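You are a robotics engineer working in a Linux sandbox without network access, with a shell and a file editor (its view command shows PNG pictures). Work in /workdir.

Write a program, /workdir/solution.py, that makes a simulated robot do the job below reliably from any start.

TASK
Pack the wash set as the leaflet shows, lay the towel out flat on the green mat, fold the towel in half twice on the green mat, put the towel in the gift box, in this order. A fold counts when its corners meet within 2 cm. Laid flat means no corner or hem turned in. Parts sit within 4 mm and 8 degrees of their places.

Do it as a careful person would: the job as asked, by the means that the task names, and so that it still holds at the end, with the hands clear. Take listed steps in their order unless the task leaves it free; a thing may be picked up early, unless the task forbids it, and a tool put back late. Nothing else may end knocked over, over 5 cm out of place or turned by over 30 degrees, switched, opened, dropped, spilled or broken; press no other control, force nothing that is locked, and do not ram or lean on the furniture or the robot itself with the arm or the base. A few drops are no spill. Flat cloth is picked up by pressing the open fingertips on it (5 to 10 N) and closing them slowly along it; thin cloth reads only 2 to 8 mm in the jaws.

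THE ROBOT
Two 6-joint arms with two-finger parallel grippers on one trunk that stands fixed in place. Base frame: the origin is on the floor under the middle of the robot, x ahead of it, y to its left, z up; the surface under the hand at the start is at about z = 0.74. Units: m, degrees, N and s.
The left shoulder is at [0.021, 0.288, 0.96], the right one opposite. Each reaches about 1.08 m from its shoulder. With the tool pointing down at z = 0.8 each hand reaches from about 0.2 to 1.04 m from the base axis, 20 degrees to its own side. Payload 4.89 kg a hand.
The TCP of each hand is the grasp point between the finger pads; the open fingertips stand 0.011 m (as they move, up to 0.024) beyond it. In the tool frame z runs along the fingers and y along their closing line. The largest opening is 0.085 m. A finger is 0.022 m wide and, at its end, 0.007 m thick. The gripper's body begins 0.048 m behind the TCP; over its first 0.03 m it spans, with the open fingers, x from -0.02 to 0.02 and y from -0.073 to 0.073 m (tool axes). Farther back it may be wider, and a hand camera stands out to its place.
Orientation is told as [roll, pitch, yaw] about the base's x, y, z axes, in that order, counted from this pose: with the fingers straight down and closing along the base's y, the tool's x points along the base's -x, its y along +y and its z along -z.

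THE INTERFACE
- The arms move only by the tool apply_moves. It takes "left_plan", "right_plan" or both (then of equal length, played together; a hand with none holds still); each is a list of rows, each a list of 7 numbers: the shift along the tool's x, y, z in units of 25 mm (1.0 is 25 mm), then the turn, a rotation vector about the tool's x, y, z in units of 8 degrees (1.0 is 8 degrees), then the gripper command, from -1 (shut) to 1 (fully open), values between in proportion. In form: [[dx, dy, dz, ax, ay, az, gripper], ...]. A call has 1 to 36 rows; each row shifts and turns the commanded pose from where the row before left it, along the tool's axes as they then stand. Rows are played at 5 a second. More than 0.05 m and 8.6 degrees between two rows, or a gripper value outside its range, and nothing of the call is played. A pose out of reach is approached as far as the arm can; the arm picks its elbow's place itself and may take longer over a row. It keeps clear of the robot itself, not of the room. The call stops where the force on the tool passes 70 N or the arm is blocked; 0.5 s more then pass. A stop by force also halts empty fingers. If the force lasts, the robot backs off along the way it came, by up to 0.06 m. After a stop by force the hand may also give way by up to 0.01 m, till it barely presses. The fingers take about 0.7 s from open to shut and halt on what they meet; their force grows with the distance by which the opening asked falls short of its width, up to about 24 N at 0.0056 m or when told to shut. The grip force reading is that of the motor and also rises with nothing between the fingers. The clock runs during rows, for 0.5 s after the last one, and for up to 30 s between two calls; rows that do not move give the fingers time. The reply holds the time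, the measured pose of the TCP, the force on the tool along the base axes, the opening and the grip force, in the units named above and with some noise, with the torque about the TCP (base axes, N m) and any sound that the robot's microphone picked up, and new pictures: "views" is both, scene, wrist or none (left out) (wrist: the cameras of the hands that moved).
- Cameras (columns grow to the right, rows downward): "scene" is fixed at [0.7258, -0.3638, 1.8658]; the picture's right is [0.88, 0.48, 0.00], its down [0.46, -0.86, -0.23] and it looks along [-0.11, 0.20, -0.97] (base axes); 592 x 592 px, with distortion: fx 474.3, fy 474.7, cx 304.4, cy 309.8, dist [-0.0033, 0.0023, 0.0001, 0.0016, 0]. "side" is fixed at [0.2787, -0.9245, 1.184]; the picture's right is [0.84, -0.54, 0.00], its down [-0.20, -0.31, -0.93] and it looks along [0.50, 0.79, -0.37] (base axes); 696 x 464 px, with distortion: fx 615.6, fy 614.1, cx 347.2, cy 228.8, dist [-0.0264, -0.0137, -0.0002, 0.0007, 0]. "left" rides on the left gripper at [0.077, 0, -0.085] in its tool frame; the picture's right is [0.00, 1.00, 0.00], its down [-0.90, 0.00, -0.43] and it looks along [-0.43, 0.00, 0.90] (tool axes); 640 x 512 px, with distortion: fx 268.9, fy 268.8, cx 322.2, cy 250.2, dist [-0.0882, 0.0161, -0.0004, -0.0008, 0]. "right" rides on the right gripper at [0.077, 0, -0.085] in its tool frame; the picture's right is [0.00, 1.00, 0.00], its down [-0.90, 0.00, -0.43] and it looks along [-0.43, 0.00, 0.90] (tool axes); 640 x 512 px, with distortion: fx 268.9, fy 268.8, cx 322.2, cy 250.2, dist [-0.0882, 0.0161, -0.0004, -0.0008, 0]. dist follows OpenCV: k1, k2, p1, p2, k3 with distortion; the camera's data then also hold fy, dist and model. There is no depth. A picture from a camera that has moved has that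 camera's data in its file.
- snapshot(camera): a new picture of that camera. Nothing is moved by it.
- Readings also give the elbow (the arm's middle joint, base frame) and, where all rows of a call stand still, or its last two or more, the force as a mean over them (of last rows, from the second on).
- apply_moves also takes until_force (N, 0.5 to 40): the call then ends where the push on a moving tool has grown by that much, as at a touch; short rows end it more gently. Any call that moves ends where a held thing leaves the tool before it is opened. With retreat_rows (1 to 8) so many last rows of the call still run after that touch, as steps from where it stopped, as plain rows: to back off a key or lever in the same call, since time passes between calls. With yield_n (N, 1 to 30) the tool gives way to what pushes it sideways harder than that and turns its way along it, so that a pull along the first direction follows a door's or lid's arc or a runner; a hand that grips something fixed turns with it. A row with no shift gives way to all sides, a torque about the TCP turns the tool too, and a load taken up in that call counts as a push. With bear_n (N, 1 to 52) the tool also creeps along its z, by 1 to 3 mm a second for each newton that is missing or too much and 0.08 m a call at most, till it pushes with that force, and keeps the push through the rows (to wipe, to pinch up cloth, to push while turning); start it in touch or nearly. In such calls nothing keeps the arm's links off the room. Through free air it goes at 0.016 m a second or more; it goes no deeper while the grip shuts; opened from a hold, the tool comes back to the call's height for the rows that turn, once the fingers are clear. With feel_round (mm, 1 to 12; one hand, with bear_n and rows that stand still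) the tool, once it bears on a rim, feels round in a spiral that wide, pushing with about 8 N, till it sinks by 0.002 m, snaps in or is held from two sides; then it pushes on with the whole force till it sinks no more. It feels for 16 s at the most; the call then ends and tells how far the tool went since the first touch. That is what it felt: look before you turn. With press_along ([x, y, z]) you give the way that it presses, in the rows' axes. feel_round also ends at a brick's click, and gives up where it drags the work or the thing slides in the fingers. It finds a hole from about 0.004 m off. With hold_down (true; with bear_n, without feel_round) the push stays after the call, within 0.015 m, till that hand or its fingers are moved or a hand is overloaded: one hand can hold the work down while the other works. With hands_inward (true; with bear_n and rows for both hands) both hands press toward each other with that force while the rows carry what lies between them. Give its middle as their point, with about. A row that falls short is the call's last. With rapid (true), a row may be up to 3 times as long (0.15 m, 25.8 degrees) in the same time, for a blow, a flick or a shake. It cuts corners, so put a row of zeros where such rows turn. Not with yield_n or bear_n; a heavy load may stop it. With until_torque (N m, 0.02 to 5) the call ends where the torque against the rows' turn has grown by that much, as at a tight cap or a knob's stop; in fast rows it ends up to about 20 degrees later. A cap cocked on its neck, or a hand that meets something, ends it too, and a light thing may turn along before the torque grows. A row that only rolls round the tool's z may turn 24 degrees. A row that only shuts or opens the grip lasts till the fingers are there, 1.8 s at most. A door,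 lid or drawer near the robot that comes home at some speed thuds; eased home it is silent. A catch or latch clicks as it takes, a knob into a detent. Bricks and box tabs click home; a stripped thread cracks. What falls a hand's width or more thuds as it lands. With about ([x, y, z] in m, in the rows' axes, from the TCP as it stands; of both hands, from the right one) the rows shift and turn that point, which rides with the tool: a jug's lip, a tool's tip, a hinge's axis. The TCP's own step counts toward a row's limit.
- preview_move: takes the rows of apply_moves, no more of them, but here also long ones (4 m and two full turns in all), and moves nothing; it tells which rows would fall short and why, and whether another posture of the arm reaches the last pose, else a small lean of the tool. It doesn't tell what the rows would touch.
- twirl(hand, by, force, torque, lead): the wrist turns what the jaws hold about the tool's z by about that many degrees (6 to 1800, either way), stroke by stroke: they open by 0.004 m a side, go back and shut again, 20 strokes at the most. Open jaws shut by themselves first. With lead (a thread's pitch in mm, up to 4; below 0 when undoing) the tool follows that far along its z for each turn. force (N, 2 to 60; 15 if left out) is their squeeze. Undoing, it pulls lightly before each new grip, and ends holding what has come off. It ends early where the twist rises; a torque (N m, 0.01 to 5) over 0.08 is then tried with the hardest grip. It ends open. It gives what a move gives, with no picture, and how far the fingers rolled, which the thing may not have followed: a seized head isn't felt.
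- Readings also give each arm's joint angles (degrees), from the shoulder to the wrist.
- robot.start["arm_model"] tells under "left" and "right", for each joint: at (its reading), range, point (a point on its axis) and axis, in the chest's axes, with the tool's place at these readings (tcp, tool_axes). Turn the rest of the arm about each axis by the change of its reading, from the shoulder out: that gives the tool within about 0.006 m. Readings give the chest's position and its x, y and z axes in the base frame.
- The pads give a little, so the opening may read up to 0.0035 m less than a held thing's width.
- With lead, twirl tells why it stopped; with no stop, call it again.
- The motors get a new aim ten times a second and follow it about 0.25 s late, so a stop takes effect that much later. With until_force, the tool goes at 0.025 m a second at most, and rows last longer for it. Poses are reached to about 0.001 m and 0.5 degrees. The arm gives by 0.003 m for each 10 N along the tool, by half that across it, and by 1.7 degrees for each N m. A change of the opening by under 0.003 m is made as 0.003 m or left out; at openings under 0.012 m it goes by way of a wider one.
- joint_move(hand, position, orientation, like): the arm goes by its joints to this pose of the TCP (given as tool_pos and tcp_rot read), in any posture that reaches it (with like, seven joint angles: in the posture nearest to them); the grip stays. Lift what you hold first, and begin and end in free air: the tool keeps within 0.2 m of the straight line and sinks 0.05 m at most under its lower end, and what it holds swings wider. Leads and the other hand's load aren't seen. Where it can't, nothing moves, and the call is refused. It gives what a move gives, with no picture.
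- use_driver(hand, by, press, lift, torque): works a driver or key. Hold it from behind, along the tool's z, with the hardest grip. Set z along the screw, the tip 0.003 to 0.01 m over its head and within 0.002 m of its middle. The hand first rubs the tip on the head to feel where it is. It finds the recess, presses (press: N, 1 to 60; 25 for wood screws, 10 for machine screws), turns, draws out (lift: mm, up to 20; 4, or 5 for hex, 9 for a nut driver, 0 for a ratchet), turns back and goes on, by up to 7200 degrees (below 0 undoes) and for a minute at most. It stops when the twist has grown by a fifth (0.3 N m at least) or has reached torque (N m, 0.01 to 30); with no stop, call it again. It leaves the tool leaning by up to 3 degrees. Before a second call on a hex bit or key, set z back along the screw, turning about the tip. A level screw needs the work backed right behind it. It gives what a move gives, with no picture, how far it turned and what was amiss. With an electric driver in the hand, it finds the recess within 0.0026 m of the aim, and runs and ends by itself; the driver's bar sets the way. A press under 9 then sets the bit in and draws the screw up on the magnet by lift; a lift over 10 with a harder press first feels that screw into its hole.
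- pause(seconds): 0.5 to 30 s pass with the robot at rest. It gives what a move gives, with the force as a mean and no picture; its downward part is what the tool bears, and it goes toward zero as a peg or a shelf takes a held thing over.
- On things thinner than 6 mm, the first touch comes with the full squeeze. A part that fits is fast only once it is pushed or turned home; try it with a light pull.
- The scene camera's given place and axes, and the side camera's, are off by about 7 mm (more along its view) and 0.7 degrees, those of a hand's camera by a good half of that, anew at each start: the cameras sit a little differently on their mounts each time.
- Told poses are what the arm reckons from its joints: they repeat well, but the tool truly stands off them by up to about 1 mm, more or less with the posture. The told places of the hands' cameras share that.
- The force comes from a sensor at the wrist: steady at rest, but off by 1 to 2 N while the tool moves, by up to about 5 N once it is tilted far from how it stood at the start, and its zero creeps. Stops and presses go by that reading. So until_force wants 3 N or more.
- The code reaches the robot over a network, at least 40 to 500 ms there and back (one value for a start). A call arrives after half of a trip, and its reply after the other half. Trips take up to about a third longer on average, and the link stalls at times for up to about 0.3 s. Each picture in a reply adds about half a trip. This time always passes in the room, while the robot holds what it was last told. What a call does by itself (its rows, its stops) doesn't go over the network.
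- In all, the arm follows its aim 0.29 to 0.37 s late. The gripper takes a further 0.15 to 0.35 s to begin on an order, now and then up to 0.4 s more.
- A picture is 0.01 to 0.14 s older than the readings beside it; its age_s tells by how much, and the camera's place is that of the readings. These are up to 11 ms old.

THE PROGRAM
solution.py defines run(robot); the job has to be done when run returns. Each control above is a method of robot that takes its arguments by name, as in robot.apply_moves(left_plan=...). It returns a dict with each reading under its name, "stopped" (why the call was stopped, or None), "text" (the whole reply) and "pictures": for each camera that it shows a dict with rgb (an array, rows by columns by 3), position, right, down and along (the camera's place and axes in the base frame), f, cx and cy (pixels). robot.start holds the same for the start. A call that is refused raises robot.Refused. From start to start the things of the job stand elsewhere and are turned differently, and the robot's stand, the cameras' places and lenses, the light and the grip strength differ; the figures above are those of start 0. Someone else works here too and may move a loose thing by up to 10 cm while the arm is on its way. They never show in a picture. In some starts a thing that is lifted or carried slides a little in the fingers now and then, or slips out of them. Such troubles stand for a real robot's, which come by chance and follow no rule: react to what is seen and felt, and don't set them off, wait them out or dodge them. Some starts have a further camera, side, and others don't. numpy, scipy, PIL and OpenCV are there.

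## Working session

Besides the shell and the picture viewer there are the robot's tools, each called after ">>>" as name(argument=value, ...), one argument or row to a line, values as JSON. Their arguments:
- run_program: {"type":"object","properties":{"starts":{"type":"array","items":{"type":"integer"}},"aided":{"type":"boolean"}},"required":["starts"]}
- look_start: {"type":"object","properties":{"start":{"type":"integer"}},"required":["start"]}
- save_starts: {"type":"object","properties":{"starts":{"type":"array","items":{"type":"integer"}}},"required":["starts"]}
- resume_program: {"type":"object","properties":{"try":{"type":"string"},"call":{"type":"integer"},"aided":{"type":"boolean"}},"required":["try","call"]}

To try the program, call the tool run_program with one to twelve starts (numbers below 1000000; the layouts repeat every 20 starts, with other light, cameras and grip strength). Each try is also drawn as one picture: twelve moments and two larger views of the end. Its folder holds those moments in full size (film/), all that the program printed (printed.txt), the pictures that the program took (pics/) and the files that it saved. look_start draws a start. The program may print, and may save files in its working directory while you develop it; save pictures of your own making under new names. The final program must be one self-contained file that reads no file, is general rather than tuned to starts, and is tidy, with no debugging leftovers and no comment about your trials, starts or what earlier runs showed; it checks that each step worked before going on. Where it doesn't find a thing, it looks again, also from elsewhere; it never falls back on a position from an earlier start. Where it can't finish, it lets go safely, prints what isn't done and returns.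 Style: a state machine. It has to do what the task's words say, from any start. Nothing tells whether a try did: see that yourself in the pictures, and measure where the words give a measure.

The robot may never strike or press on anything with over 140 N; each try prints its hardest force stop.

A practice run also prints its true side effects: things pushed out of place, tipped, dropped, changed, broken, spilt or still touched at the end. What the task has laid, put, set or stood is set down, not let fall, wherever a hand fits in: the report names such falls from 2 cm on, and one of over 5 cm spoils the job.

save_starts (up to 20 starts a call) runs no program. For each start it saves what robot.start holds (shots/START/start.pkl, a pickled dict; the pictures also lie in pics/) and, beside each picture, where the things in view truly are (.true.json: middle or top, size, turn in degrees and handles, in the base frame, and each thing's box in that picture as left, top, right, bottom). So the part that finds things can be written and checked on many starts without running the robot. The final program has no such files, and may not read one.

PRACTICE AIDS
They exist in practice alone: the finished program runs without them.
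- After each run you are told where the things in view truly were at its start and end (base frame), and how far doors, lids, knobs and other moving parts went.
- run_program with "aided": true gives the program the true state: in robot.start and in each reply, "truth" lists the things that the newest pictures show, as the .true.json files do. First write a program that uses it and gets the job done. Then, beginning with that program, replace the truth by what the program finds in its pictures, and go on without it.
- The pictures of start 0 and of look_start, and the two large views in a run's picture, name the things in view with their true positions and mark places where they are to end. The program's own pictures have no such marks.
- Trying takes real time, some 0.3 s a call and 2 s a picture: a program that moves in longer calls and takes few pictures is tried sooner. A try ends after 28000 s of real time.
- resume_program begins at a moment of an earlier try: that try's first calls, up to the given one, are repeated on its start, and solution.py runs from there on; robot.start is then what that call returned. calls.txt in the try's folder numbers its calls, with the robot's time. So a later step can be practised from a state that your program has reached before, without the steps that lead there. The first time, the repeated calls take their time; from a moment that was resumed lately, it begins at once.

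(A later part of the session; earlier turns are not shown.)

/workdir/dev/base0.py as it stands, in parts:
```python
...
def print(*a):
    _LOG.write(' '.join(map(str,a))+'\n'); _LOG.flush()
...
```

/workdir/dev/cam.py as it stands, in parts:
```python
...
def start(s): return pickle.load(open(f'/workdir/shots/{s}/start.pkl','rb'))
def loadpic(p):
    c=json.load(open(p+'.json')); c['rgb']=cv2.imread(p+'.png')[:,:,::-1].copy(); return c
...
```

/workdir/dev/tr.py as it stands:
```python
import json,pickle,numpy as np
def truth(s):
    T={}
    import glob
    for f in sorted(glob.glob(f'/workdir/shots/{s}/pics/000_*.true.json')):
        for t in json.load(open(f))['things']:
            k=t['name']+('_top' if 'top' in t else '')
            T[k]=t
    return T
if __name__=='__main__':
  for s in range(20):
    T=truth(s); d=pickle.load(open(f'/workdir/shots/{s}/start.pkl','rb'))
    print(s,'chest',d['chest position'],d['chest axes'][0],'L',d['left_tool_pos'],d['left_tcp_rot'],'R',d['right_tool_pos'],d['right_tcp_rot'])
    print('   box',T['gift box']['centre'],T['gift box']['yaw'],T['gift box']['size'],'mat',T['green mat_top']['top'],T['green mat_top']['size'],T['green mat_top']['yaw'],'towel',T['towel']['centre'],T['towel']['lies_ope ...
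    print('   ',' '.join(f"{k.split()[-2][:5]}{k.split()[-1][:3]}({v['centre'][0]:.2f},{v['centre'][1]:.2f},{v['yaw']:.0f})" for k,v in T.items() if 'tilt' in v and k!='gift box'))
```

View /workdir/v/b.png

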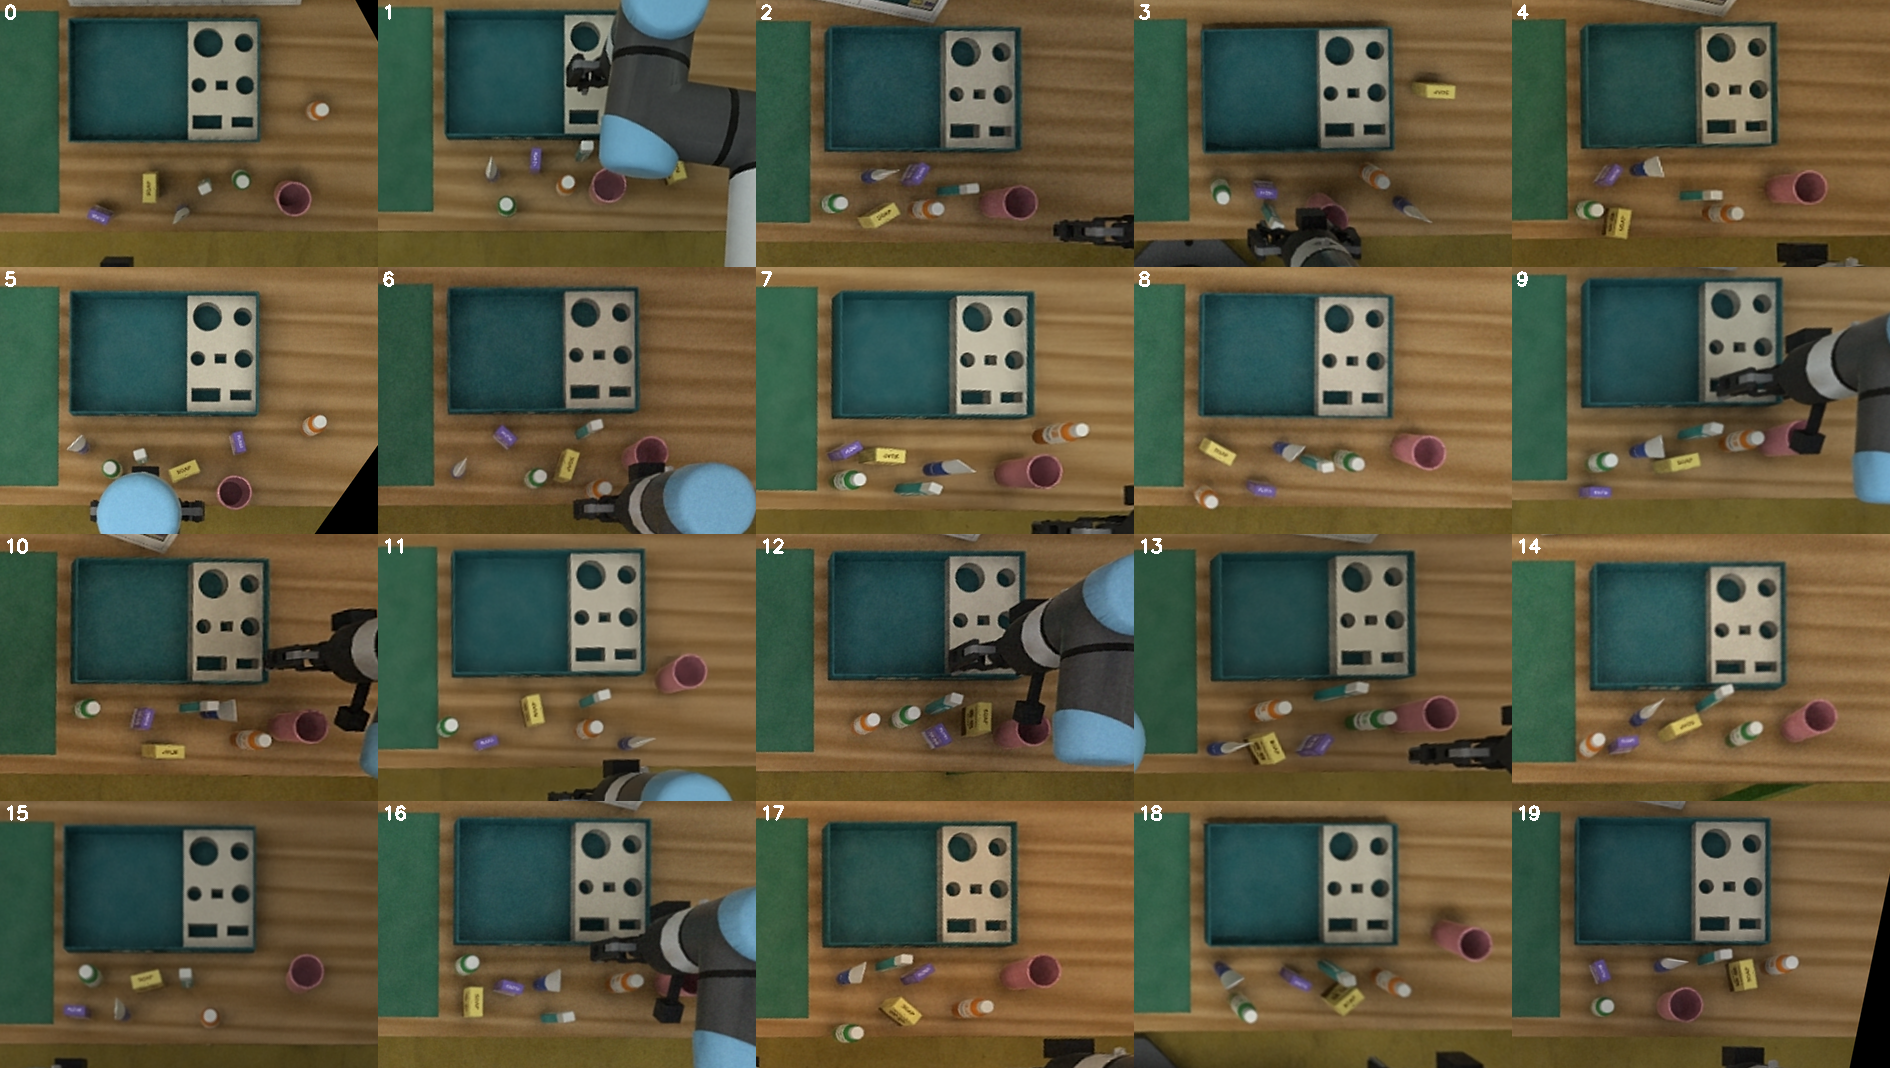

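```bash
mkdir -p /workdir/src; cd /workdir/src; cat > a_core.py <<'E'
"""Pack the wash set, lay the towel flat, fold it twice and put it in the gift box.

Lengths are in metres and angles in degrees, in the robot's base frame. A pose is a pair of a
position and a rotation matrix; a pose on the table is an array (x, y, yaw).
"""
import math
from dataclasses import dataclass

import cv2
import numpy as np
from scipy.ndimage import gaussian_filter1d, map_coordinates
from scipy.optimize import least_squares, minimize
from scipy.spatial.transform import Rotation

TABLE = 0.74
UP = np.array([0.0, 0.0, 1.0])
HANDS = ('left', 'right')
SIDE = {'left': 1, 'right': -1}
OPEN = 0.085


class Failed(Exception):
    """A step of the job cannot be finished."""


# ---------------------------------------------------------------- geometry

def unit(v):
    return np.asarray(v, float) / np.linalg.norm(v)


def wrap(angle, period=360.0):
    return (angle + period / 2) % period - period / 2


def heading(v):
    return math.degrees(math.atan2(v[1], v[0]))


def direction(angle):
    return np.array([math.cos(math.radians(angle)), math.sin(math.radians(angle))])


def left_of(v):
    return np.array([-v[1], v[0]])


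def at_height(xy, z):
    xy = np.asarray(xy, float)[..., :2]
    return np.concatenate([xy, np.broadcast_to(z, xy.shape[:-1])[..., None]], axis=-1)


def turn(axis, angle):
    return Rotation.from_rotvec(np.asarray(axis, float) * angle, degrees=True).as_matrix()


def to_base(place, points):
    """Base coordinates of points that are given relative to a pose on the table."""
    u = direction(place[2])
    return np.asarray(points) @ np.array([u, left_of(u)]) + place[:2]


def to_local(place, points):
    u = direction(place[2])
    return (np.asarray(points)[..., :2] - place[:2]) @ np.array([u, left_of(u)]).T


def orientation(rpy):
    return Rotation.from_euler('xyz', rpy, degrees=True).as_matrix() @ np.diag([-1.0, 1.0, -1.0])


def tool(yaw=0.0, tilt=0.0):
    """Fingers down; a positive tilt points them away from the camera's side."""
    return orientation([0.0, -tilt, yaw])


def tip_reach(width):
    """How far the fingertips stand beyond the TCP at this opening."""
    return math.sqrt(0.0575 ** 2 - (width / 2 - 0.0057) ** 2) - 0.033


def tcp_for(tip, R, width):
    return np.asarray(tip, float) - R[:, 2] * tip_reach(width)


def within_reach(hand, tcp, R, limit=0.803):
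    """Whether upper arm and forearm span the way to this pose without being fully stretched."""
    side = SIDE[hand]
    wrist = np.asarray(tcp) - 0.242 * R[:, 2] - [0.06, 0.42 * side, 0.96]
    azimuth = heading(wrist) + side * math.degrees(math.asin(min(1.0, 0.134 / np.hypot(*wrist[:2]))))
    across = at_height(left_of(direction(azimuth)), 0.0)
    return np.linalg.norm(wrist - 0.1 * unit(np.cross(R[:, 2], across)) + side * 0.134 * across) < limit


# ---------------------------------------------------------------- cameras

class View:
    """A picture with its camera; `mount` corrects the told place (shift, turn; camera axes)."""

    def __init__(self, picture, mount=np.zeros(6)):
        self.picture = picture
        self.rgb = picture['rgb']
        told = np.array([picture['right'], picture['down'], picture['along']], float).T
        self.position = np.array(picture['position']) + told @ mount[:3]
        self.axes = told @ Rotation.from_rotvec(mount[3:]).as_matrix()
        self.focal = np.array([picture['f'], picture.get('fy', picture['f'])])
        self.centre = np.array([picture['cx'], picture['cy']])
        self.dist = np.array(picture.get('dist', [0.0] * 5), float)

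    def distort(self, xy):
        k1, k2, p1, p2, k3 = self.dist
        x, y = xy[..., 0], xy[..., 1]
        r2 = np.minimum(x * x + y * y, 4.0)
        gain = 1 + r2 * (k1 + r2 * (k2 + r2 * k3))
        return np.stack([x * gain + 2 * p1 * x * y + p2 * (r2 + 2 * x * x),
                         y * gain + 2 * p2 * x * y + p1 * (r2 + 2 * y * y)], axis=-1)

    def project(self, points):
        local = (points - self.position) @ self.axes
        return self.distort(local[..., :2] / np.maximum(local[..., 2:], 1e-4)) * self.focal + self.centre

    def on_plane(self, pixels, z):
        """Where the rays through these pixels meet the level plane at height z."""
        seen = (np.asarray(pixels, float) - self.centre) / self.focal
        xy = seen
        for _ in range(10):
            xy = xy + seen - self.distort(xy)
        rays = at_height(xy, 1.0) @ self.axes.T
        return self.position[:2] + rays[..., :2] * (z - self.position[2]) / rays[..., 2:]

    def inside(self, pixels):
        return ((pixels > 2) & (pixels < np.array(self.rgb.shape[1::-1]) - 3)).all(axis=-1)

    def sample(self, image, pixels):
        """The image's values at an array of pixels, zero outside the picture."""
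        grid = pixels.astype(np.float32).reshape(-1, pixels.shape[-2], 2)
        values = cv2.remap(image, grid, None, cv2.INTER_LINEAR)
        return values.reshape(pixels.shape[:-1] + image.shape[2:])

    def plan(self, image, grid, z):
        """The image as seen from straight above, on a grid of (x, y) at height z."""
        return self.sample(image, self.project(at_height(grid, z)))


def grid_round(centre, half, cell):
    xs, ys = (c + np.arange(-round(h / cell), round(h / cell) + 1) * cell for c, h in zip(centre, half))
    return np.stack(np.meshgrid(xs, ys, indexing='ij'), axis=-1)


# ---------------------------------------------------------------- arms

def step(left=None, right=None, speed=0.2, rows=1):
    """One leg of a move. Each hand takes (position, rotation, opening); None keeps a value."""
    return {'left': left, 'right': right, 'speed': speed, 'rows': rows}


def grip_command(width):
    return float(np.clip(2 * width / OPEN - 1, -1, 1))


class Arms:
    """Moves the hands through poses in the base frame and keeps the newest readings."""

    def __init__(self, robot):
        self.robot = robot
        self.reading = robot.start
        self.opening = {hand: OPEN for hand in HANDS}
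        self.mount = {camera: np.zeros(6) for camera in ('left', 'right', 'scene')}

    def pose(self, hand):
        return np.array(self.reading[hand + '_tool_pos']), orientation(self.reading[hand + '_tcp_rot'])

    def gap(self, hand):
        return self.reading[hand + '_finger_gap']

    def force(self, hand):
        return np.array(self.reading[hand + '_force'])

    def look(self, camera):
        return View(self.robot.snapshot(camera=camera)['pictures'][camera], self.mount[camera])

    def play(self, plans, **options):
        """Plays rows; True if they ran to their end."""
        for first in range(0, len(next(iter(plans.values()))), 36):
            rows = {hand + '_plan': np.array(plan[first:first + 36]).tolist() for hand, plan in plans.items()}
            self.reading = self.robot.apply_moves(**rows, **options)
            if self.reading['stopped']:
                return False
        return True

    def move(self, *steps, **options):
        hands = [hand for hand in HANDS if any(leg[hand] for leg in steps)]
        now = {hand: (*self.pose(hand), self.opening[hand]) for hand in hands}
        plans = {hand: [] for hand in hands}
        for leg in steps:
            goal = {hand: [old if new is None else new for old, new in zip(now[hand], leg[hand] or now[hand])]
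                    for hand in hands}
            shift = {hand: np.asarray(goal[hand][0], float) - now[hand][0] for hand in hands}
            spin = {hand: Rotation.from_matrix(now[hand][1].T @ goal[hand][1]).as_rotvec(degrees=True)
                    for hand in hands}
            count = math.ceil(max([leg['rows']] + [np.linalg.norm(v) * 5 / leg['speed'] for v in shift.values()]
                                  + [np.linalg.norm(v) / 8.4 for v in spin.values()]))
            for hand in hands:
                widths = np.linspace(now[hand][2], goal[hand][2], count + 1)[1:]
                for i, width in enumerate(widths):
                    R = now[hand][1] @ turn(spin[hand], i / count)
                    plans[hand].append([*(R.T @ shift[hand] / count / 0.025), *(spin[hand] / count / 8),
                                        grip_command(width)])
            now = goal
        self.opening.update({hand: now[hand][2] for hand in hands})
        return self.play(plans, **options)

    def go(self, hand, *targets, speed=0.2, **options):
        return self.move(*[step(**{hand: target}, speed=speed) for target in targets], **options)

    def grip(self, hand, width):
        return self.move(step(**{hand: (None, None, width)}), step(**{hand: (None, None, width)}, rows=2))


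E
cat > b_marks.py <<'E'
# ---------------------------------------------------------------- box, mat and camera mounts

BOX_HALF = np.array([0.11, 0.17])
BOX_FLOOR = TABLE + 0.004
BOX_RIM = TABLE + 0.04
INSERT_TOP = TABLE + 0.024
MAT_HALF = np.array([0.185, 0.19])
MAT_TOP = TABLE + 0.002

# The leaflet's plan from above: each pocket's middle in the box, and its radius or half sides.
POCKETS = {
    'mug': ((0.069, -0.078), (0.0261,)),
    'shampoo': ((0.069, -0.142), (0.01635,)),
    'toothpaste': ((-0.007, -0.061), (0.01285,)),
    'toothbrush': ((-0.007, -0.102), (0.00835, 0.01045)),
    'shower gel': ((-0.007, -0.144), (0.01635,)),
    'soap': ((-0.073, -0.076), (0.01215, 0.0261)),
    'floss': ((-0.073, -0.139), (0.00915, 0.01915)),
}


def rim(centre, half, count):
    """Points on a circle or a rectangle, with their outward normals."""
    if len(half) == 1:
        normals = np.array([direction(360 * i / count) for i in range(count)])
        return centre + normals * half[0], normals
    normals = np.repeat([[1.0, 0.0], [0.0, 1.0], [-1.0, 0.0], [0.0, -1.0]], count // 4, axis=0)
    along = np.tile(np.linspace(-0.75, 0.75, count // 4), 4)[:, None]
    return centre + (normals + along * normals[:, ::-1]) * half, normals


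def within(points, centre, half):
    if len(half) == 1:
        return np.linalg.norm(points - centre, axis=-1) < half[0]
    return (abs(points - centre) < half).all(axis=-1)


def redness(rgb):
    rgb = rgb.astype(np.float32)
    return rgb[..., 0] - rgb[..., 1]


def lightness(rgb):
    return rgb.astype(np.float32).mean(axis=-1)


def box_colours(points):
    picture = np.empty(points.shape[:-1] + (3,), np.float32)
    picture[:] = (140, 105, 65)
    picture[within(points, (0, 0), BOX_HALF)] = (25, 75, 80)
    picture[within(points, (0, -0.1045), (0.106, 0.0615))] = (170, 160, 140)
    for pocket in POCKETS.values():
        picture[within(points, *pocket)] = (40, 60, 60)
    return picture


def mat_colours(points):
    return np.where(within(points, (0, 0), MAT_HALF)[..., None], (45, 100, 70), (140, 105, 65)).astype(np.float32)


@dataclass
class Mark:
    """A flat thing of known outline; `contrast` rises along the outline's normals."""
    height: float
    half: np.ndarray
    colours: callable
    contrast: callable
    points: np.ndarray
    normals: np.ndarray


def insert_mark(names):
    points, normals = zip(*[rim(*POCKETS[name], 28) for name in names])
    return Mark(INSERT_TOP, BOX_HALF, box_colours, lightness, np.vstack(points), np.vstack(normals))


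MAT = Mark(MAT_TOP, MAT_HALF, mat_colours, redness, *rim((0, 0), MAT_HALF, 120))


def search_mark(view, mark, centre=(0.8, -0.05), half=(0.45, 0.8), cell=0.003):
    """The rough pose of a mark in one picture, and how well it matches there (up to 1)."""
    grid = grid_round(centre, half, cell)
    above = view.plan(view.rgb, grid, mark.height).astype(np.float32)
    patch = grid_round((0, 0), mark.half + 0.015, cell)
    best = (None, -1.0)
    for yaw in range(-24, 25, 2):
        match = cv2.matchTemplate(above, mark.colours(to_local(np.array([0, 0, yaw]), patch)), cv2.TM_CCOEFF_NORMED)
        _, score, _, (col, row) = cv2.minMaxLoc(match)
        if score > best[1]:
            best = (np.array([*(grid[row, col] - patch[0, 0]), yaw]), score)
    return best


def find_edges(view, mark, place, reach):
    """Pixels at which the mark's outline is seen, and which of its points they belong to."""
    offsets = np.linspace(-reach, reach, 41)
    lines = to_base(place, mark.points[:, None] + mark.normals[:, None] * offsets[:, None])
    pixels = view.project(at_height(lines, mark.height))
    profile = map_coordinates(mark.contrast(view.rgb), [pixels[..., 1], pixels[..., 0]], order=3)
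    slope = gaussian_filter1d(profile, 0.0006 / (offsets[1] - offsets[0]), axis=1, order=1, mode='nearest')
    peak = slope.argmax(axis=1)
    good = view.inside(pixels).all(axis=1) & (peak > 1) & (peak < 39) & (profile[:, -1] > profile[:, 0] + 12)
    return pixels[good, peak[good]], good


def fit_mark(views, mark, place, reaches, calibrate=False):
    """Fits the mark's pose, and if asked the camera's mount, to the outline in these views.

    Returns pose, mount and the share of the outline that agrees with them.
    """
    def seen(x):
        return [View(view.picture, x[3:] / 1000) for view in views] if calibrate else views

    def pose(x):
        return place + x[:3] * (0.001, 0.001, 0.3)

    def misfit(x):
        gaps = [((to_local(pose(x), view.on_plane(pixels, mark.height)) - mark.points[good])
                 * mark.normals[good]).sum(axis=1) for view, (pixels, good) in zip(seen(x), edges)]
        return np.concatenate([1000 * np.concatenate(gaps), 0.01 * x[:3], 0.1 * x[3:]])

    x = np.zeros(9 if calibrate else 3)
    for reach in reaches:
        edges = [find_edges(view, mark, pose(x), reach) for view in seen(x)]
        x = least_squares(misfit, x, loss='cauchy', f_scale=150 * reach).x
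    agreeing = (abs(misfit(x)[:-len(x)]) < 300 * reaches[-1]).sum()
    return pose(x), x[3:] / 1000, agreeing / (len(views) * len(mark.points))


E
cat > c_items.py <<'E'
# ---------------------------------------------------------------- the wash set

@dataclass
class Item:
    """An upright part, as convex pieces of rings (height, half length, half thickness)."""
    pieces: tuple
    boxy: bool
    grips: tuple      # (jaws' angle to the long side or None for any, width, fingertips' height)

    @property
    def height(self):
        return self.pieces[-1][-1][0]


BOTTLE = (((0, 0.016, 0.016), (0.066, 0.016, 0.016), (0.074, 0.010, 0.010)),
          ((0.075, 0.011, 0.011), (0.092, 0.011, 0.011)))
ITEMS = {
    'mug': Item((((0, 0.0245, 0.0245), (0.09, 0.029, 0.029)),), False, ((None, 0.058, 0.066),)),
    'shampoo': Item(BOTTLE, False, ((None, 0.032, 0.05), (None, 0.022, 0.076))),
    'shower gel': Item(BOTTLE, False, ((None, 0.032, 0.05), (None, 0.022, 0.076))),
    'toothpaste': Item((((0, 0.0125, 0.0125), (0.02, 0.0125, 0.0125), (0.098, 0.0185, 0.001), (0.106, 0.0185, 0.001)),),
                       False, ((90, 0.008, 0.082), (0, 0.037, 0.082))),
    'toothbrush': Item((((0, 0.01, 0.008), (0.115, 0.01, 0.008)),), True, ((90, 0.016, 0.085), (0, 0.02, 0.085))),
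    'soap': Item((((0, 0.0255, 0.0115), (0.066, 0.0255, 0.0115)),), True, ((0, 0.051, 0.044), (90, 0.023, 0.046))),
    'floss': Item((((0, 0.0185, 0.0085), (0.058, 0.0185, 0.0085)),), True, ((0, 0.037, 0.04), (90, 0.017, 0.042))),
}
LEAFLET_STEPS = (('mug', 'shampoo'), ('shower gel', 'toothpaste', 'toothbrush'), ('floss', 'soap'))
JAW_PLAY = 0.011


def hand_points(width):
    """Points on the outside of the gripper and its camera, from the fingertips, in tool axes."""
    w = width / 2
    profile = ((0.0, 0.011, w + 0.007), (0.014, 0.011, w + 0.008), (0.028, 0.011, w + 0.01),
               (0.037, 0.014, w + 0.017), (0.046, 0.02, w + 0.031), (0.06, 0.02, max(w + 0.031, 0.045)),
               (0.085, 0.02, max(w + 0.031, 0.064)))
    points = [(x, side * y, -back) for back, half, outer in profile for side in (-1, 1)
              for x in (-half, 0, half) for y in (outer, (outer + w) / 2, w)]
    points += [(x, y, -0.098) for x in (-0.04, 0.04, 0.07, 0.1) for y in (-0.03, 0, 0.03)]
    return np.array(points)


def clearance(points, others):
    """The least room that these points have, on their way straight down, from standing items."""
    room = 0.02
    for name, place, foot in others:
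        item = ITEMS[name]
        rings = np.array([ring for piece in item.pieces for ring in piece])
        heights = points[:, 2] - foot
        half = np.stack([np.interp(heights, rings[:, 0], np.maximum.accumulate(rings[::-1, k])[::-1])
                         for k in (1, 2)], axis=1)
        radius = half.min(axis=1) * (not item.boxy)
        outside = abs(to_local(place, points)) - half + radius[:, None]
        beside = np.linalg.norm(np.maximum(outside, 0), axis=1) + np.minimum(outside.max(axis=1), 0) - radius
        room = min(room, np.maximum(beside, heights - item.height).min())
    return room


def seat(box, name):
    """The item's pose in its pocket; long sides run along the box."""
    return np.array([*to_base(box, POCKETS[name][0]), box[2] - 90])


@dataclass
class Grasp:
    cost: float
    room: float
    width: float
    height: float
    tilt: float
    pick_yaw: float
    put_yaw: float


def plan_grasp(name, place, goal, standing, packed):
    """The grip that leaves most room to the neighbours, both on the table and in the box."""
    def options(spot, foot, yaws, others, lift):
        for yaw in yaws:
            R = tool(yaw, tilt)
            tip = at_height(spot, foot + height) + R[:, 2] * 0.01 - 0.01 * R[2, 2] * UP
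            if abs(yaw) <= 140 and within_reach('right', tcp_for(tip + lift * UP, R, width), R):
                room = clearance(tip + hand_points(width + JAW_PLAY) @ R.T, others)
                yield 1000 * max(0.006 - room, 0) + 100 * max(0.012 - room, 0) + abs(yaw) / 200, room, yaw

    grasps = []
    for rank, (angle, width, height) in enumerate(ITEMS[name].grips):
        for tilt in range(0, 31, 5):
            if angle is None:
                pairs = [(range(-120, 121, 10), range(-90, 91, 10))]
            else:
                yaws = [wrap(place[2] + angle + 90 + flip) for flip in (0, 180)]
                pairs = [([yaw], [wrap(yaw + wrap(goal[2] - place[2], 180) + flip)
                                  for flip in ((0,) if name == 'toothbrush' else (0, 180))]) for yaw in yaws]
            for pick_yaws, put_yaws in pairs:
                pick = min(options(place, TABLE, pick_yaws, standing, 0.12), default=None)
                put = min(options(goal, BOX_FLOOR, put_yaws, packed, 0.055), default=None)
                if pick and put:
                    grasps.append(Grasp(pick[0] + put[0] + rank + tilt / 5, min(pick[1], put[1]),
                                        width, height, tilt, pick[2], put[2]))
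    return min(grasps, key=lambda grasp: grasp.cost, default=None)


E
cat > /workdir/dev/lib.py <<'E'
import sys,os,glob,pickle,json,time
sys.path.insert(0,'/workdir/dev')
for _f in sorted(glob.glob('/workdir/src/[a-e]_*.py')): exec(compile(open(_f).read(),_f,'exec'))
from cam import start,loadpic,pics,grid,label,save,ortho
from tr import truth
TN={'mug':'tooth mug','shampoo':'shampoo bottle','shower gel':'shower gel bottle','toothpaste':'toothpaste tube','toothbrush':'travel toothbrush','soap':'guest soap','floss':'floss pack'}
def tbox(s):
    m=truth(s%20)['green mat_top']['top']; return np.array([m[0]+.055,m[1]-.385,0.])
def tplaces(s):
    T=truth(s%20); return {n:np.array([*T[k]['centre'][:2],T[k]['yaw']]) for n,k in TN.items() if k in T}
E
cd /workdir/dev; cat > t1.py <<'E'
from lib import *
INS=insert_mark(POCKETS)
for s in range(20):
    d=start(s); o=[]
    for c in ('scene','right'):
        p,sc=search_mark(View(d['pictures'][c]),INS); o+=[np.round((p-tbox(s))*[1000,1000,1]),round(sc,2)]
    for c in ('scene','left'):
        p,sc=search_mark(View(d['pictures'][c]),MAT); o+=[np.round((p-tbox(s)+[.055,-.385,0])*[1000,1000,1]),round(sc,2)]
    P=tplaces(s); box=tbox(s); packed=[]; r=[]
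    for st in LEAFLET_STEPS:
        todo=[n for n in st if n in P]
        while todo:
            G={n:plan_grasp(n,P[n],seat(box,n),[(k,P[k],TABLE) for k in P if k!=n],packed) for n in todo}
            n=todo[0]; g=G[n]; todo.remove(n); P.pop(n); packed.append((n,seat(box,n),BOX_FLOOR))
            r.append(f'{n[-5:]}:{g.room*1000:.0f} w{g.width*1000:.0f} t{g.tilt} {g.pick_yaw:.0f}>{g.put_yaw:.0f}' if g else n+' NONE')
    print(s,*o); print('    ',' | '.join(r))
P=[View(loadpic('/workdir/runs/002_start0/pics/%s_right'%k)) for k in ('001','002','004','006')]
t=time.time(); print(fit_mark(P,INS,tbox(0)+[.002,-.002,1],(.008,.005,.003,.002,.002),True),time.time()-t)
E
time python3 t1.py
```

```text
0 [5. 5. 0.] 0.87 [ 5. -4. -2.] 0.72 [6. 4. 0.] 0.89 [-0. -2.  0.] 0.61
     mug:20 w58 t0 0>0 | ampoo:15 w32 t0 -40>-80 | r gel:20 w32 t0 0>0 | paste:20 w8 t0 -51>-90 | brush:16 w16 t0 -66>-90 | floss:20 w37 t0 -21>0 | soap:6 w51 t0 90>0
1 [16.  8.  0.] 0.51 [-5. -1.  0.] 0.75 [14. 10.  0.] 0.75 [-1.  7.  2.] 0.63
     mug:11 w58 t0 0>0 | ampoo:15 w32 t0 0>-80 | r gel:20 w32 t0 0>0 | paste:20 w8 t0 -7>-90 | brush:16 w16 t0 -88>-90 | floss:20 w37 t0 86>0 | soap:6 w51 t0 -74>0
2 [-12.   3.   0.] 0.83 [ 6. -3.  0.] 0.68 [ -11. -124.    0.] 0.38 [-11.   5.   2.] 0.56
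     mug:16 w58 t0 0>0 | ampoo:15 w32 t0 0>-80 | r gel:12 w32 t0 -10>0 | paste:20 w8 t0 -76>-90 | brush:16 w16 t0 -84>-90 | floss:20 w37 t0 58>0 | soap:6 w51 t0 30>0
3 [-9. 10.  0.] 0.82 [387. 409.   6.] 0.52 [-17.   6.   2.] 0.69 [-5. -3.  0.] 0.56
     mug:18 w58 t0 0>0 | ampoo:15 w32 t0 0>-80 | r gel:20 w32 t0 0>0 | paste:20 w8 t0 68>-90 | brush:16 w16 t0 64>90 | floss:20 w37 t0 -6>0 | soap:6 w51 t0 -3>0
4 [-3.  5.  0.] 0.85 [ 0.  2. -2.] 0.57 [-8. -2.  0.] 0.72 [-2.  7.  0.] 0.61
     mug:20 w58 t0 0>0 | ampoo:12 w32 t0 0>-80 | r gel:15 w32 t0 20>0 | paste:20 w8 t0 16>-90 | brush:16 w16 t0 87>90 | floss:20 w37 t0 53>0 | soap:6 w51 t0 80>0
5 [-6.  8.  0.] 0.85 [ 0.  2. -2.] 0.67 [-5.  1.  0.] 0.88 [1. 1. 0.] 0.66
     mug:20 w58 t0 0>0 | ampoo:13 w32 t0 -30>-80 | r gel:20 w32 t0 0>0 | paste:20 w8 t0 -45>-90 | brush:16 w16 t0 -74>-90 | floss:20 w37 t0 -77>0 | soap:6 w51 t0 22>0
6 [-2.  7.  0.] 0.87 [ 1. -2.  0.] 0.69 [-4.  3.  0.] 0.74 [-1. -6.  0.] 0.62
     mug:20 w58 t15 0>0 | ampoo:11 w22 t10 0>0 | r gel:20 w32 t0 0>0 | paste:20 w8 t0 -33>-90 | brush:16 w16 t0 -75>-90 | floss:20 w37 t0 -42>0 | soap:6 w51 t0 71>0
7 [-10. -17.   0.] 0.81 [17. -5. -2.] 0.69 [-6. -9.  0.] 0.45 [-3. -9.  0.] 0.62
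     mug:20 w58 t0 0>0 | ampoo:15 w32 t0 0>-80 | r gel:20 w32 t0 0>0 | paste:13 w8 t0 55>-90 | brush:16 w16 t0 67>90 | floss:11 w17 t0 -61>-90 | soap:6 w51 t0 -4>0
8 [-11.  13.   0.] 0.87 [10.  1. -2.] 0.64 [-7. 12.  0.] 0.92 [2. 6. 0.] 0.49
     mug:20 w58 t10 0>0 | ampoo:11 w22 t10 50>0 | r gel:20 w32 t0 0>0 | paste:10 w8 t0 -45>-90 | brush:16 w16 t0 -80>-90 | floss:20 w37 t0 -7>0 | soap:6 w51 t0 -28>0
9 [14. -2.  0.] 0.68 [-7.  7.  0.] 0.65 [9. 0. 2.] 0.42 [-3.  0.  0.] 0.6
     mug:14 w58 t0 0>0 | ampoo:15 w32 t0 0>-80 | r gel:16 w32 t0 0>0 | paste:16 w8 t0 7>-90 | brush:16 w16 t0 75>90 | floss:20 w37 t0 -2>0 | soap:6 w51 t0 11>0
10 [-9. -3.  0.] 0.81 [-3. -0.  0.] 0.74 [   4. -247.    4.] 0.39 [-2.  2.  0.] 0.81
     mug:17 w58 t0 0>0 | ampoo:15 w32 t0 0>-80 | r gel:12 w32 t0 0>0 | paste:13 w37 t0 -84>0 | brush:16 w16 t0 90>90 | floss:11 w37 t0 75>0 | soap:6 w51 t0 -1>0
11 [ 7. -2.  0.] 0.87 [ 4.  4. -2.] 0.65 [ 5. -3.  0.] 0.89 [-4. -3.  0.] 0.59
     mug:20 w58 t10 0>0 | ampoo:11 w22 t10 0>0 | r gel:17 w32 t0 10>0 | paste:20 w8 t0 -76>-90 | brush:16 w16 t0 -77>-90 | floss:20 w37 t0 15>0 | soap:6 w51 t0 -80>0
12 [ 6. -2. -2.] 0.62 [-3. -2.  0.] 0.67 [ 1. -3.  0.] 0.49 [-8. -9.  0.] 0.69
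     mug:16 w58 t0 0>0 | ampoo:12 w32 t0 -30>-80 | r gel:20 w32 t0 0>0 | paste:20 w8 t0 -22>-90 | brush:16 w16 t0 74>90 | floss:20 w37 t0 -59>0 | soap:6 w51 t0 89>0
13 [  2. -19.   0.] 0.77 [-4.  2.  0.] 0.68 [ 24. -14.   0.] 0.35 [-6. -2.  0.] 0.55
     mug:20 w58 t0 0>0 | ampoo:15 w32 t0 0>-80 | r gel:20 w32 t0 0>0 | paste:20 w8 t0 -73>-90 | brush:16 w16 t0 78>90 | floss:20 w37 t0 52>0 | soap:6 w51 t0 -66>0
14 [-15. -12.   0.] 0.81 [ 9. 12.  0.] 0.62 [-20. -16.   0.] 0.51 [ 1. -7.  0.] 0.47
     mug:20 w58 t0 0>0 | ampoo:15 w32 t0 0>-80 | r gel:12 w32 t0 0>0 | paste:20 w8 t0 -54>-90 | brush:16 w16 t0 -74>-90 | floss:20 w37 t0 6>0 | soap:6 w51 t0 22>0
15 [-11.  13.   0.] 0.86 [13. -2. -4.] 0.57 [-10.  15.   0.] 0.9 [5. 9. 0.] 0.64
     mug:20 w58 t10 0>0 | ampoo:11 w22 t10 0>0 | r gel:20 w32 t0 0>0 | paste:20 w8 t0 -3>-90 | brush:16 w16 t0 -88>-90 | floss:20 w37 t0 -3>0 | soap:6 w51 t0 14>0
16 [  3. -10.   0.] 0.76 [-6. -4.  0.] 0.7 [   7. -128.    0.] 0.36 [-5. -2.  0.] 0.59
     mug:20 w58 t0 0>0 | ampoo:15 w32 t0 0>-80 | r gel:20 w32 t0 0>0 | paste:20 w8 t0 0>-90 | brush:16 w16 t0 -78>-90 | floss:11 w37 t0 -15>0 | soap:6 w51 t0 89>0
17 [ 0. 10.  0.] 0.85 [12. -2. -2.] 0.67 [-2.  3.  0.] 0.7 [ 7. -6.  0.] 0.55
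     mug:20 w58 t5 0>0 | ampoo:15 w32 t0 0>-80 | r gel:20 w32 t0 0>0 | paste:17 w8 t0 -15>-90 | brush:16 w16 t0 86>90 | floss:18 w37 t0 34>0 | soap:6 w51 t0 -41>0
18 [1. 5. 0.] 0.83 [-5. -1.  0.] 0.77 [ 2. -2.  0.] 0.72 [8. 4. 2.] 0.44
     mug:20 w58 t0 0>0 | ampoo:15 w32 t0 0>-80 | r gel:20 w32 t0 0>0 | paste:20 w8 t0 -59>-90 | brush:16 w16 t0 -77>-90 | floss:20 w37 t0 -26>0 | soap:6 w51 t0 41>0
19 [ 3. 14.  0.] 0.84 [-399.  563.   10.] 0.54 [ 7. 19.  0.] 0.83 [ 1. -2.  0.] 0.56
     mug:20 w58 t0 0>0 | ampoo:15 w32 t0 0>-80 | r gel:20 w32 t0 0>0 | paste:20 w8 t0 82>-90 | brush:16 w16 t0 -85>-90 | floss:20 w37 t0 -68>0 | soap:6 w51 t0 -79>0
(array([ 0.82443144, -0.27966278,  0.01721328]), array([ 0.00295877,  0.00017088,  0.00045902,  0.00090664,  0.00032103,
       -0.00701963]), np.float64(0.9808673469387755)) 0.6443383693695068
real	0m51.953s
user	0m50.555s
sys	0m1.431s
```

```bash
cd /workdir/dev; cat > dbg.py <<'E'
import time as _time, pickle as _pickle
_LOG=open('log.txt','w'); _T0=_time.time(); _print=print
def log(*a):
    _LOG.write(' '.join(str(np.round(x,4).tolist()) if isinstance(x,(np.ndarray,float)) else str(x) for x in a)+'\n'); _LOG.flush()
def print(*a):
    log('PRINT',*a); _print(*a)
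_play=Arms.play
def _play2(s,plans,**o):
    import sys
    f=sys._getframe(1)
    while f.f_code.co_name in ('move','go','grip'): f=f.f_back
    r=_play(s,plans,**o); L=s.reading
    log(f"  [{f.f_code.co_name}] t={L['t']:.1f}/{_time.time()-_T0:.0f}",*[f"{h[0]} p={L[h+'_tool_pos']} r={L[h+'_tcp_rot']} F={L[h+'_force']} gap={L[h+'_finger_gap']} gf={L[h+'_grip_force']}" for h in plans],(L['stopped'] or '')[:170])
    _TXT.write(L['text']+'\n=====\n'); _TXT.flush()
    return r
_TXT=open('texts.txt','w')
Arms.play=_play2
_look=Arms.look; _N=[0]; TRUTH={}; _META=[]
def _look2(s,camera):
    import sys
    rep=s.robot.snapshot(camera=camera); _N[0]+=1
    T=rep.get('truth',[]); T=T['things'] if isinstance(T,dict) else T
    for t in T: TRUTH[t['name']+('_top' if 'top' in t else '')]=t
    pic=rep['pictures'][camera]; tag=sys._getframe(1).f_code.co_name+':'+str(TAG[0])
    _META.append(dict(tag=tag,camera=camera,mount=s.mount.get(camera,np.zeros(6)),truth=dict(TRUTH),reading={k:v for k,v in s.reading.items() if k not in('pictures','text','truth','arm_model')}))
    _pickle.dump(_META,open('meta.pkl','wb'))
    log('  look',_N[0],camera,tag)
    return View(pic,s.mount.get(camera,np.zeros(6)))
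Arms.look=_look2
TAG=['']
TN={'mug':'tooth mug','shampoo':'shampoo bottle','shower gel':'shower gel bottle','toothpaste':'toothpaste tube','toothbrush':'travel toothbrush','soap':'guest soap','floss':'floss pack'}
E
cat > p1.py <<'E'
def tp(n): t=TRUTH[TN[n]]; return np.array([*t['centre'][:2],t['yaw']])
def settle(a,offset,target,R,n=3):
    for k in range(n):
        p,Q=a.pose('right'); e=target-(p+Q@offset)
        if np.linalg.norm(e[:2])<0.00025: break
        a.move(step(right=(p+e,None,None)),step(right=(None,None,None)))
    p,Q=a.pose('right'); log('settled',(target-(p+Q@offset))*1000)
def run(robot):
    a=Arms(robot); INS=insert_mark(POCKETS); H='right'
    box=max((search_mark(View(robot.start['pictures'][c]),INS) for c in ('scene','right')),key=lambda r:r[1])[0]
    mid=to_base(box,(-0.03,-0.104)); views=[]
    a.move(step(left=([0.42,0.55,1.08],tool(0),OPEN),right=(at_height(to_base(box,(-0.15,-0.1)),1.0),tool(0),OPEN),speed=0.25))
    TAG[0]='cal'; views.append(a.look(H)); a.look('scene')
    for yaw in (70,0,-70):
        a.go(H,(at_height(mid,0.9),tool(yaw),OPEN)); views.append(a.look(H))
    box=search_mark(views[2],INS,box[:2],(0.2,0.25),0.002)[0]
    box,a.mount[H],q=fit_mark(views,INS,box,(.009,.006,.004,.002,.002),True); log('box',box,a.mount[H]*1000,q)
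    TAG[0]='survey'
    for y in (-0.18,0.08):
        a.go(H,(at_height(to_base(box,(-0.11,y)),0.97),tool(0),OPEN)); a.look(H)
    left=list(ITEMS); packed=[]
    for st in LEAFLET_STEPS:
        for n in st:
            left.remove(n); P=tp(n); goal=seat(box,n)
            g=plan_grasp(n,P,goal,[(k,tp(k),TABLE) for k in left],packed); log('ITEM',n,P,g)
            R=tool(g.pick_yaw,g.tilt); w=g.width+JAW_PLAY
            def tcp(P,R,foot): return tcp_for(at_height(P,foot+g.height)+R[:,2]*0.01-0.01*R[2,2]*UP,R,g.width)
            p=tcp(P,R,TABLE); hi=at_height(p,0.90)
            a.go(H,(at_height(a.pose(H)[0],0.90),None,None),(hi,R,w)); TAG[0]='hover '+n; a.look(H)
            P2=tp(n)
            if np.linalg.norm(P2[:2]-P[:2])>0.003:
                log('MOVED',P2); P=P2
                g=plan_grasp(n,P,goal,[(k,tp(k),TABLE) for k in left],packed); R=tool(g.pick_yaw,g.tilt); w=g.width+JAW_PLAY
                p=tcp(P,R,TABLE); a.go(H,(at_height(p,0.9),R,w)); a.look(H)
            a.go(H,(p,R,w),speed=0.1); settle(a,np.zeros(3),p,R,1)
            a.grip(H,max(g.width-0.009,0)); TAG[0]='gripped '+n; a.look(H); log('truth',TRUTH[TN[n]])
            p,Q=a.pose(H); off=Q.T@(at_height(P,TABLE)-p); log('off',off*1000); off[1]=0
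            R2=tool(g.put_yaw,g.tilt); foot=lambda xy,z:at_height(xy,z)-R2@off
            a.go(H,(p+UP*0.125,R,None),speed=0.12)
            TAG[0]='lifted '+n; a.look(H)
            a.go(H,(foot(goal[:2]-[0.03,0],0.865 if packed and n!='shampoo' else 0.85),R2,None),(foot(goal,0.79),R2,None),speed=0.15)
            TAG[0]='over '+n; a.look(H)
            a.go(H,(foot(goal,INSERT_TOP+0.004),R2,None),speed=0.06)
            settle(a,off,at_height(goal,INSERT_TOP+0.004),R2)
            TAG[0]='close '+n; a.look(H); log('truth',TRUTH[TN[n]])
            a.go(H,(a.pose(H)[0]-UP*0.028,None,None),speed=0.02,until_force=5)
            p,Q=a.pose(H); z=(p+Q@off)[2]; log('DEPTH1',n,round((INSERT_TOP-z)*1000,1),(p+Q@off)[:2]-goal[:2])
            if z>BOX_FLOOR+0.002:
                TAG[0]='blocked '+n; a.look(H); log('truth',TRUTH[TN[n]])
                a.move(step(right=(None,None,None),rows=3),bear_n=10,feel_round=3,press_along=(Q.T@-UP).tolist())
                p,Q=a.pose(H); z=(p+Q@off)[2]; log('DEPTH2',n,round((INSERT_TOP-z)*1000,1),(p+Q@off)[:2]-goal[:2])
            a.grip(H,g.width+0.008)
            a.go(H,(at_height(a.pose(H)[0],0.885)-[0.0,0,0],None,None),speed=0.1)
            TAG[0]='done '+n; a.look(H); log('END',n,tp(n)-goal,TRUTH[TN[n]]['foot_top_z'],TRUTH[TN[n]]['tilt'])
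            a.go(H,(at_height(a.pose(H)[0]-[0.04,0,0],0.90),None,None))
            packed.append((n,goal,BOX_FLOOR))
E
cat > mk.py <<'E'
import sys,glob
fs=sorted(glob.glob('/workdir/src/[%s]_*.py'%sys.argv[1]))+['/workdir/dev/'+f for f in sys.argv[2:]]
open('/workdir/solution.py','w').write(''.join(open(f).read() for f in fs))
E
python3 mk.py a-c dbg.py p1.py; python3 -c "compile(open('/workdir/solution.py').read(),'s','exec')"
```

```text
(no output)
```

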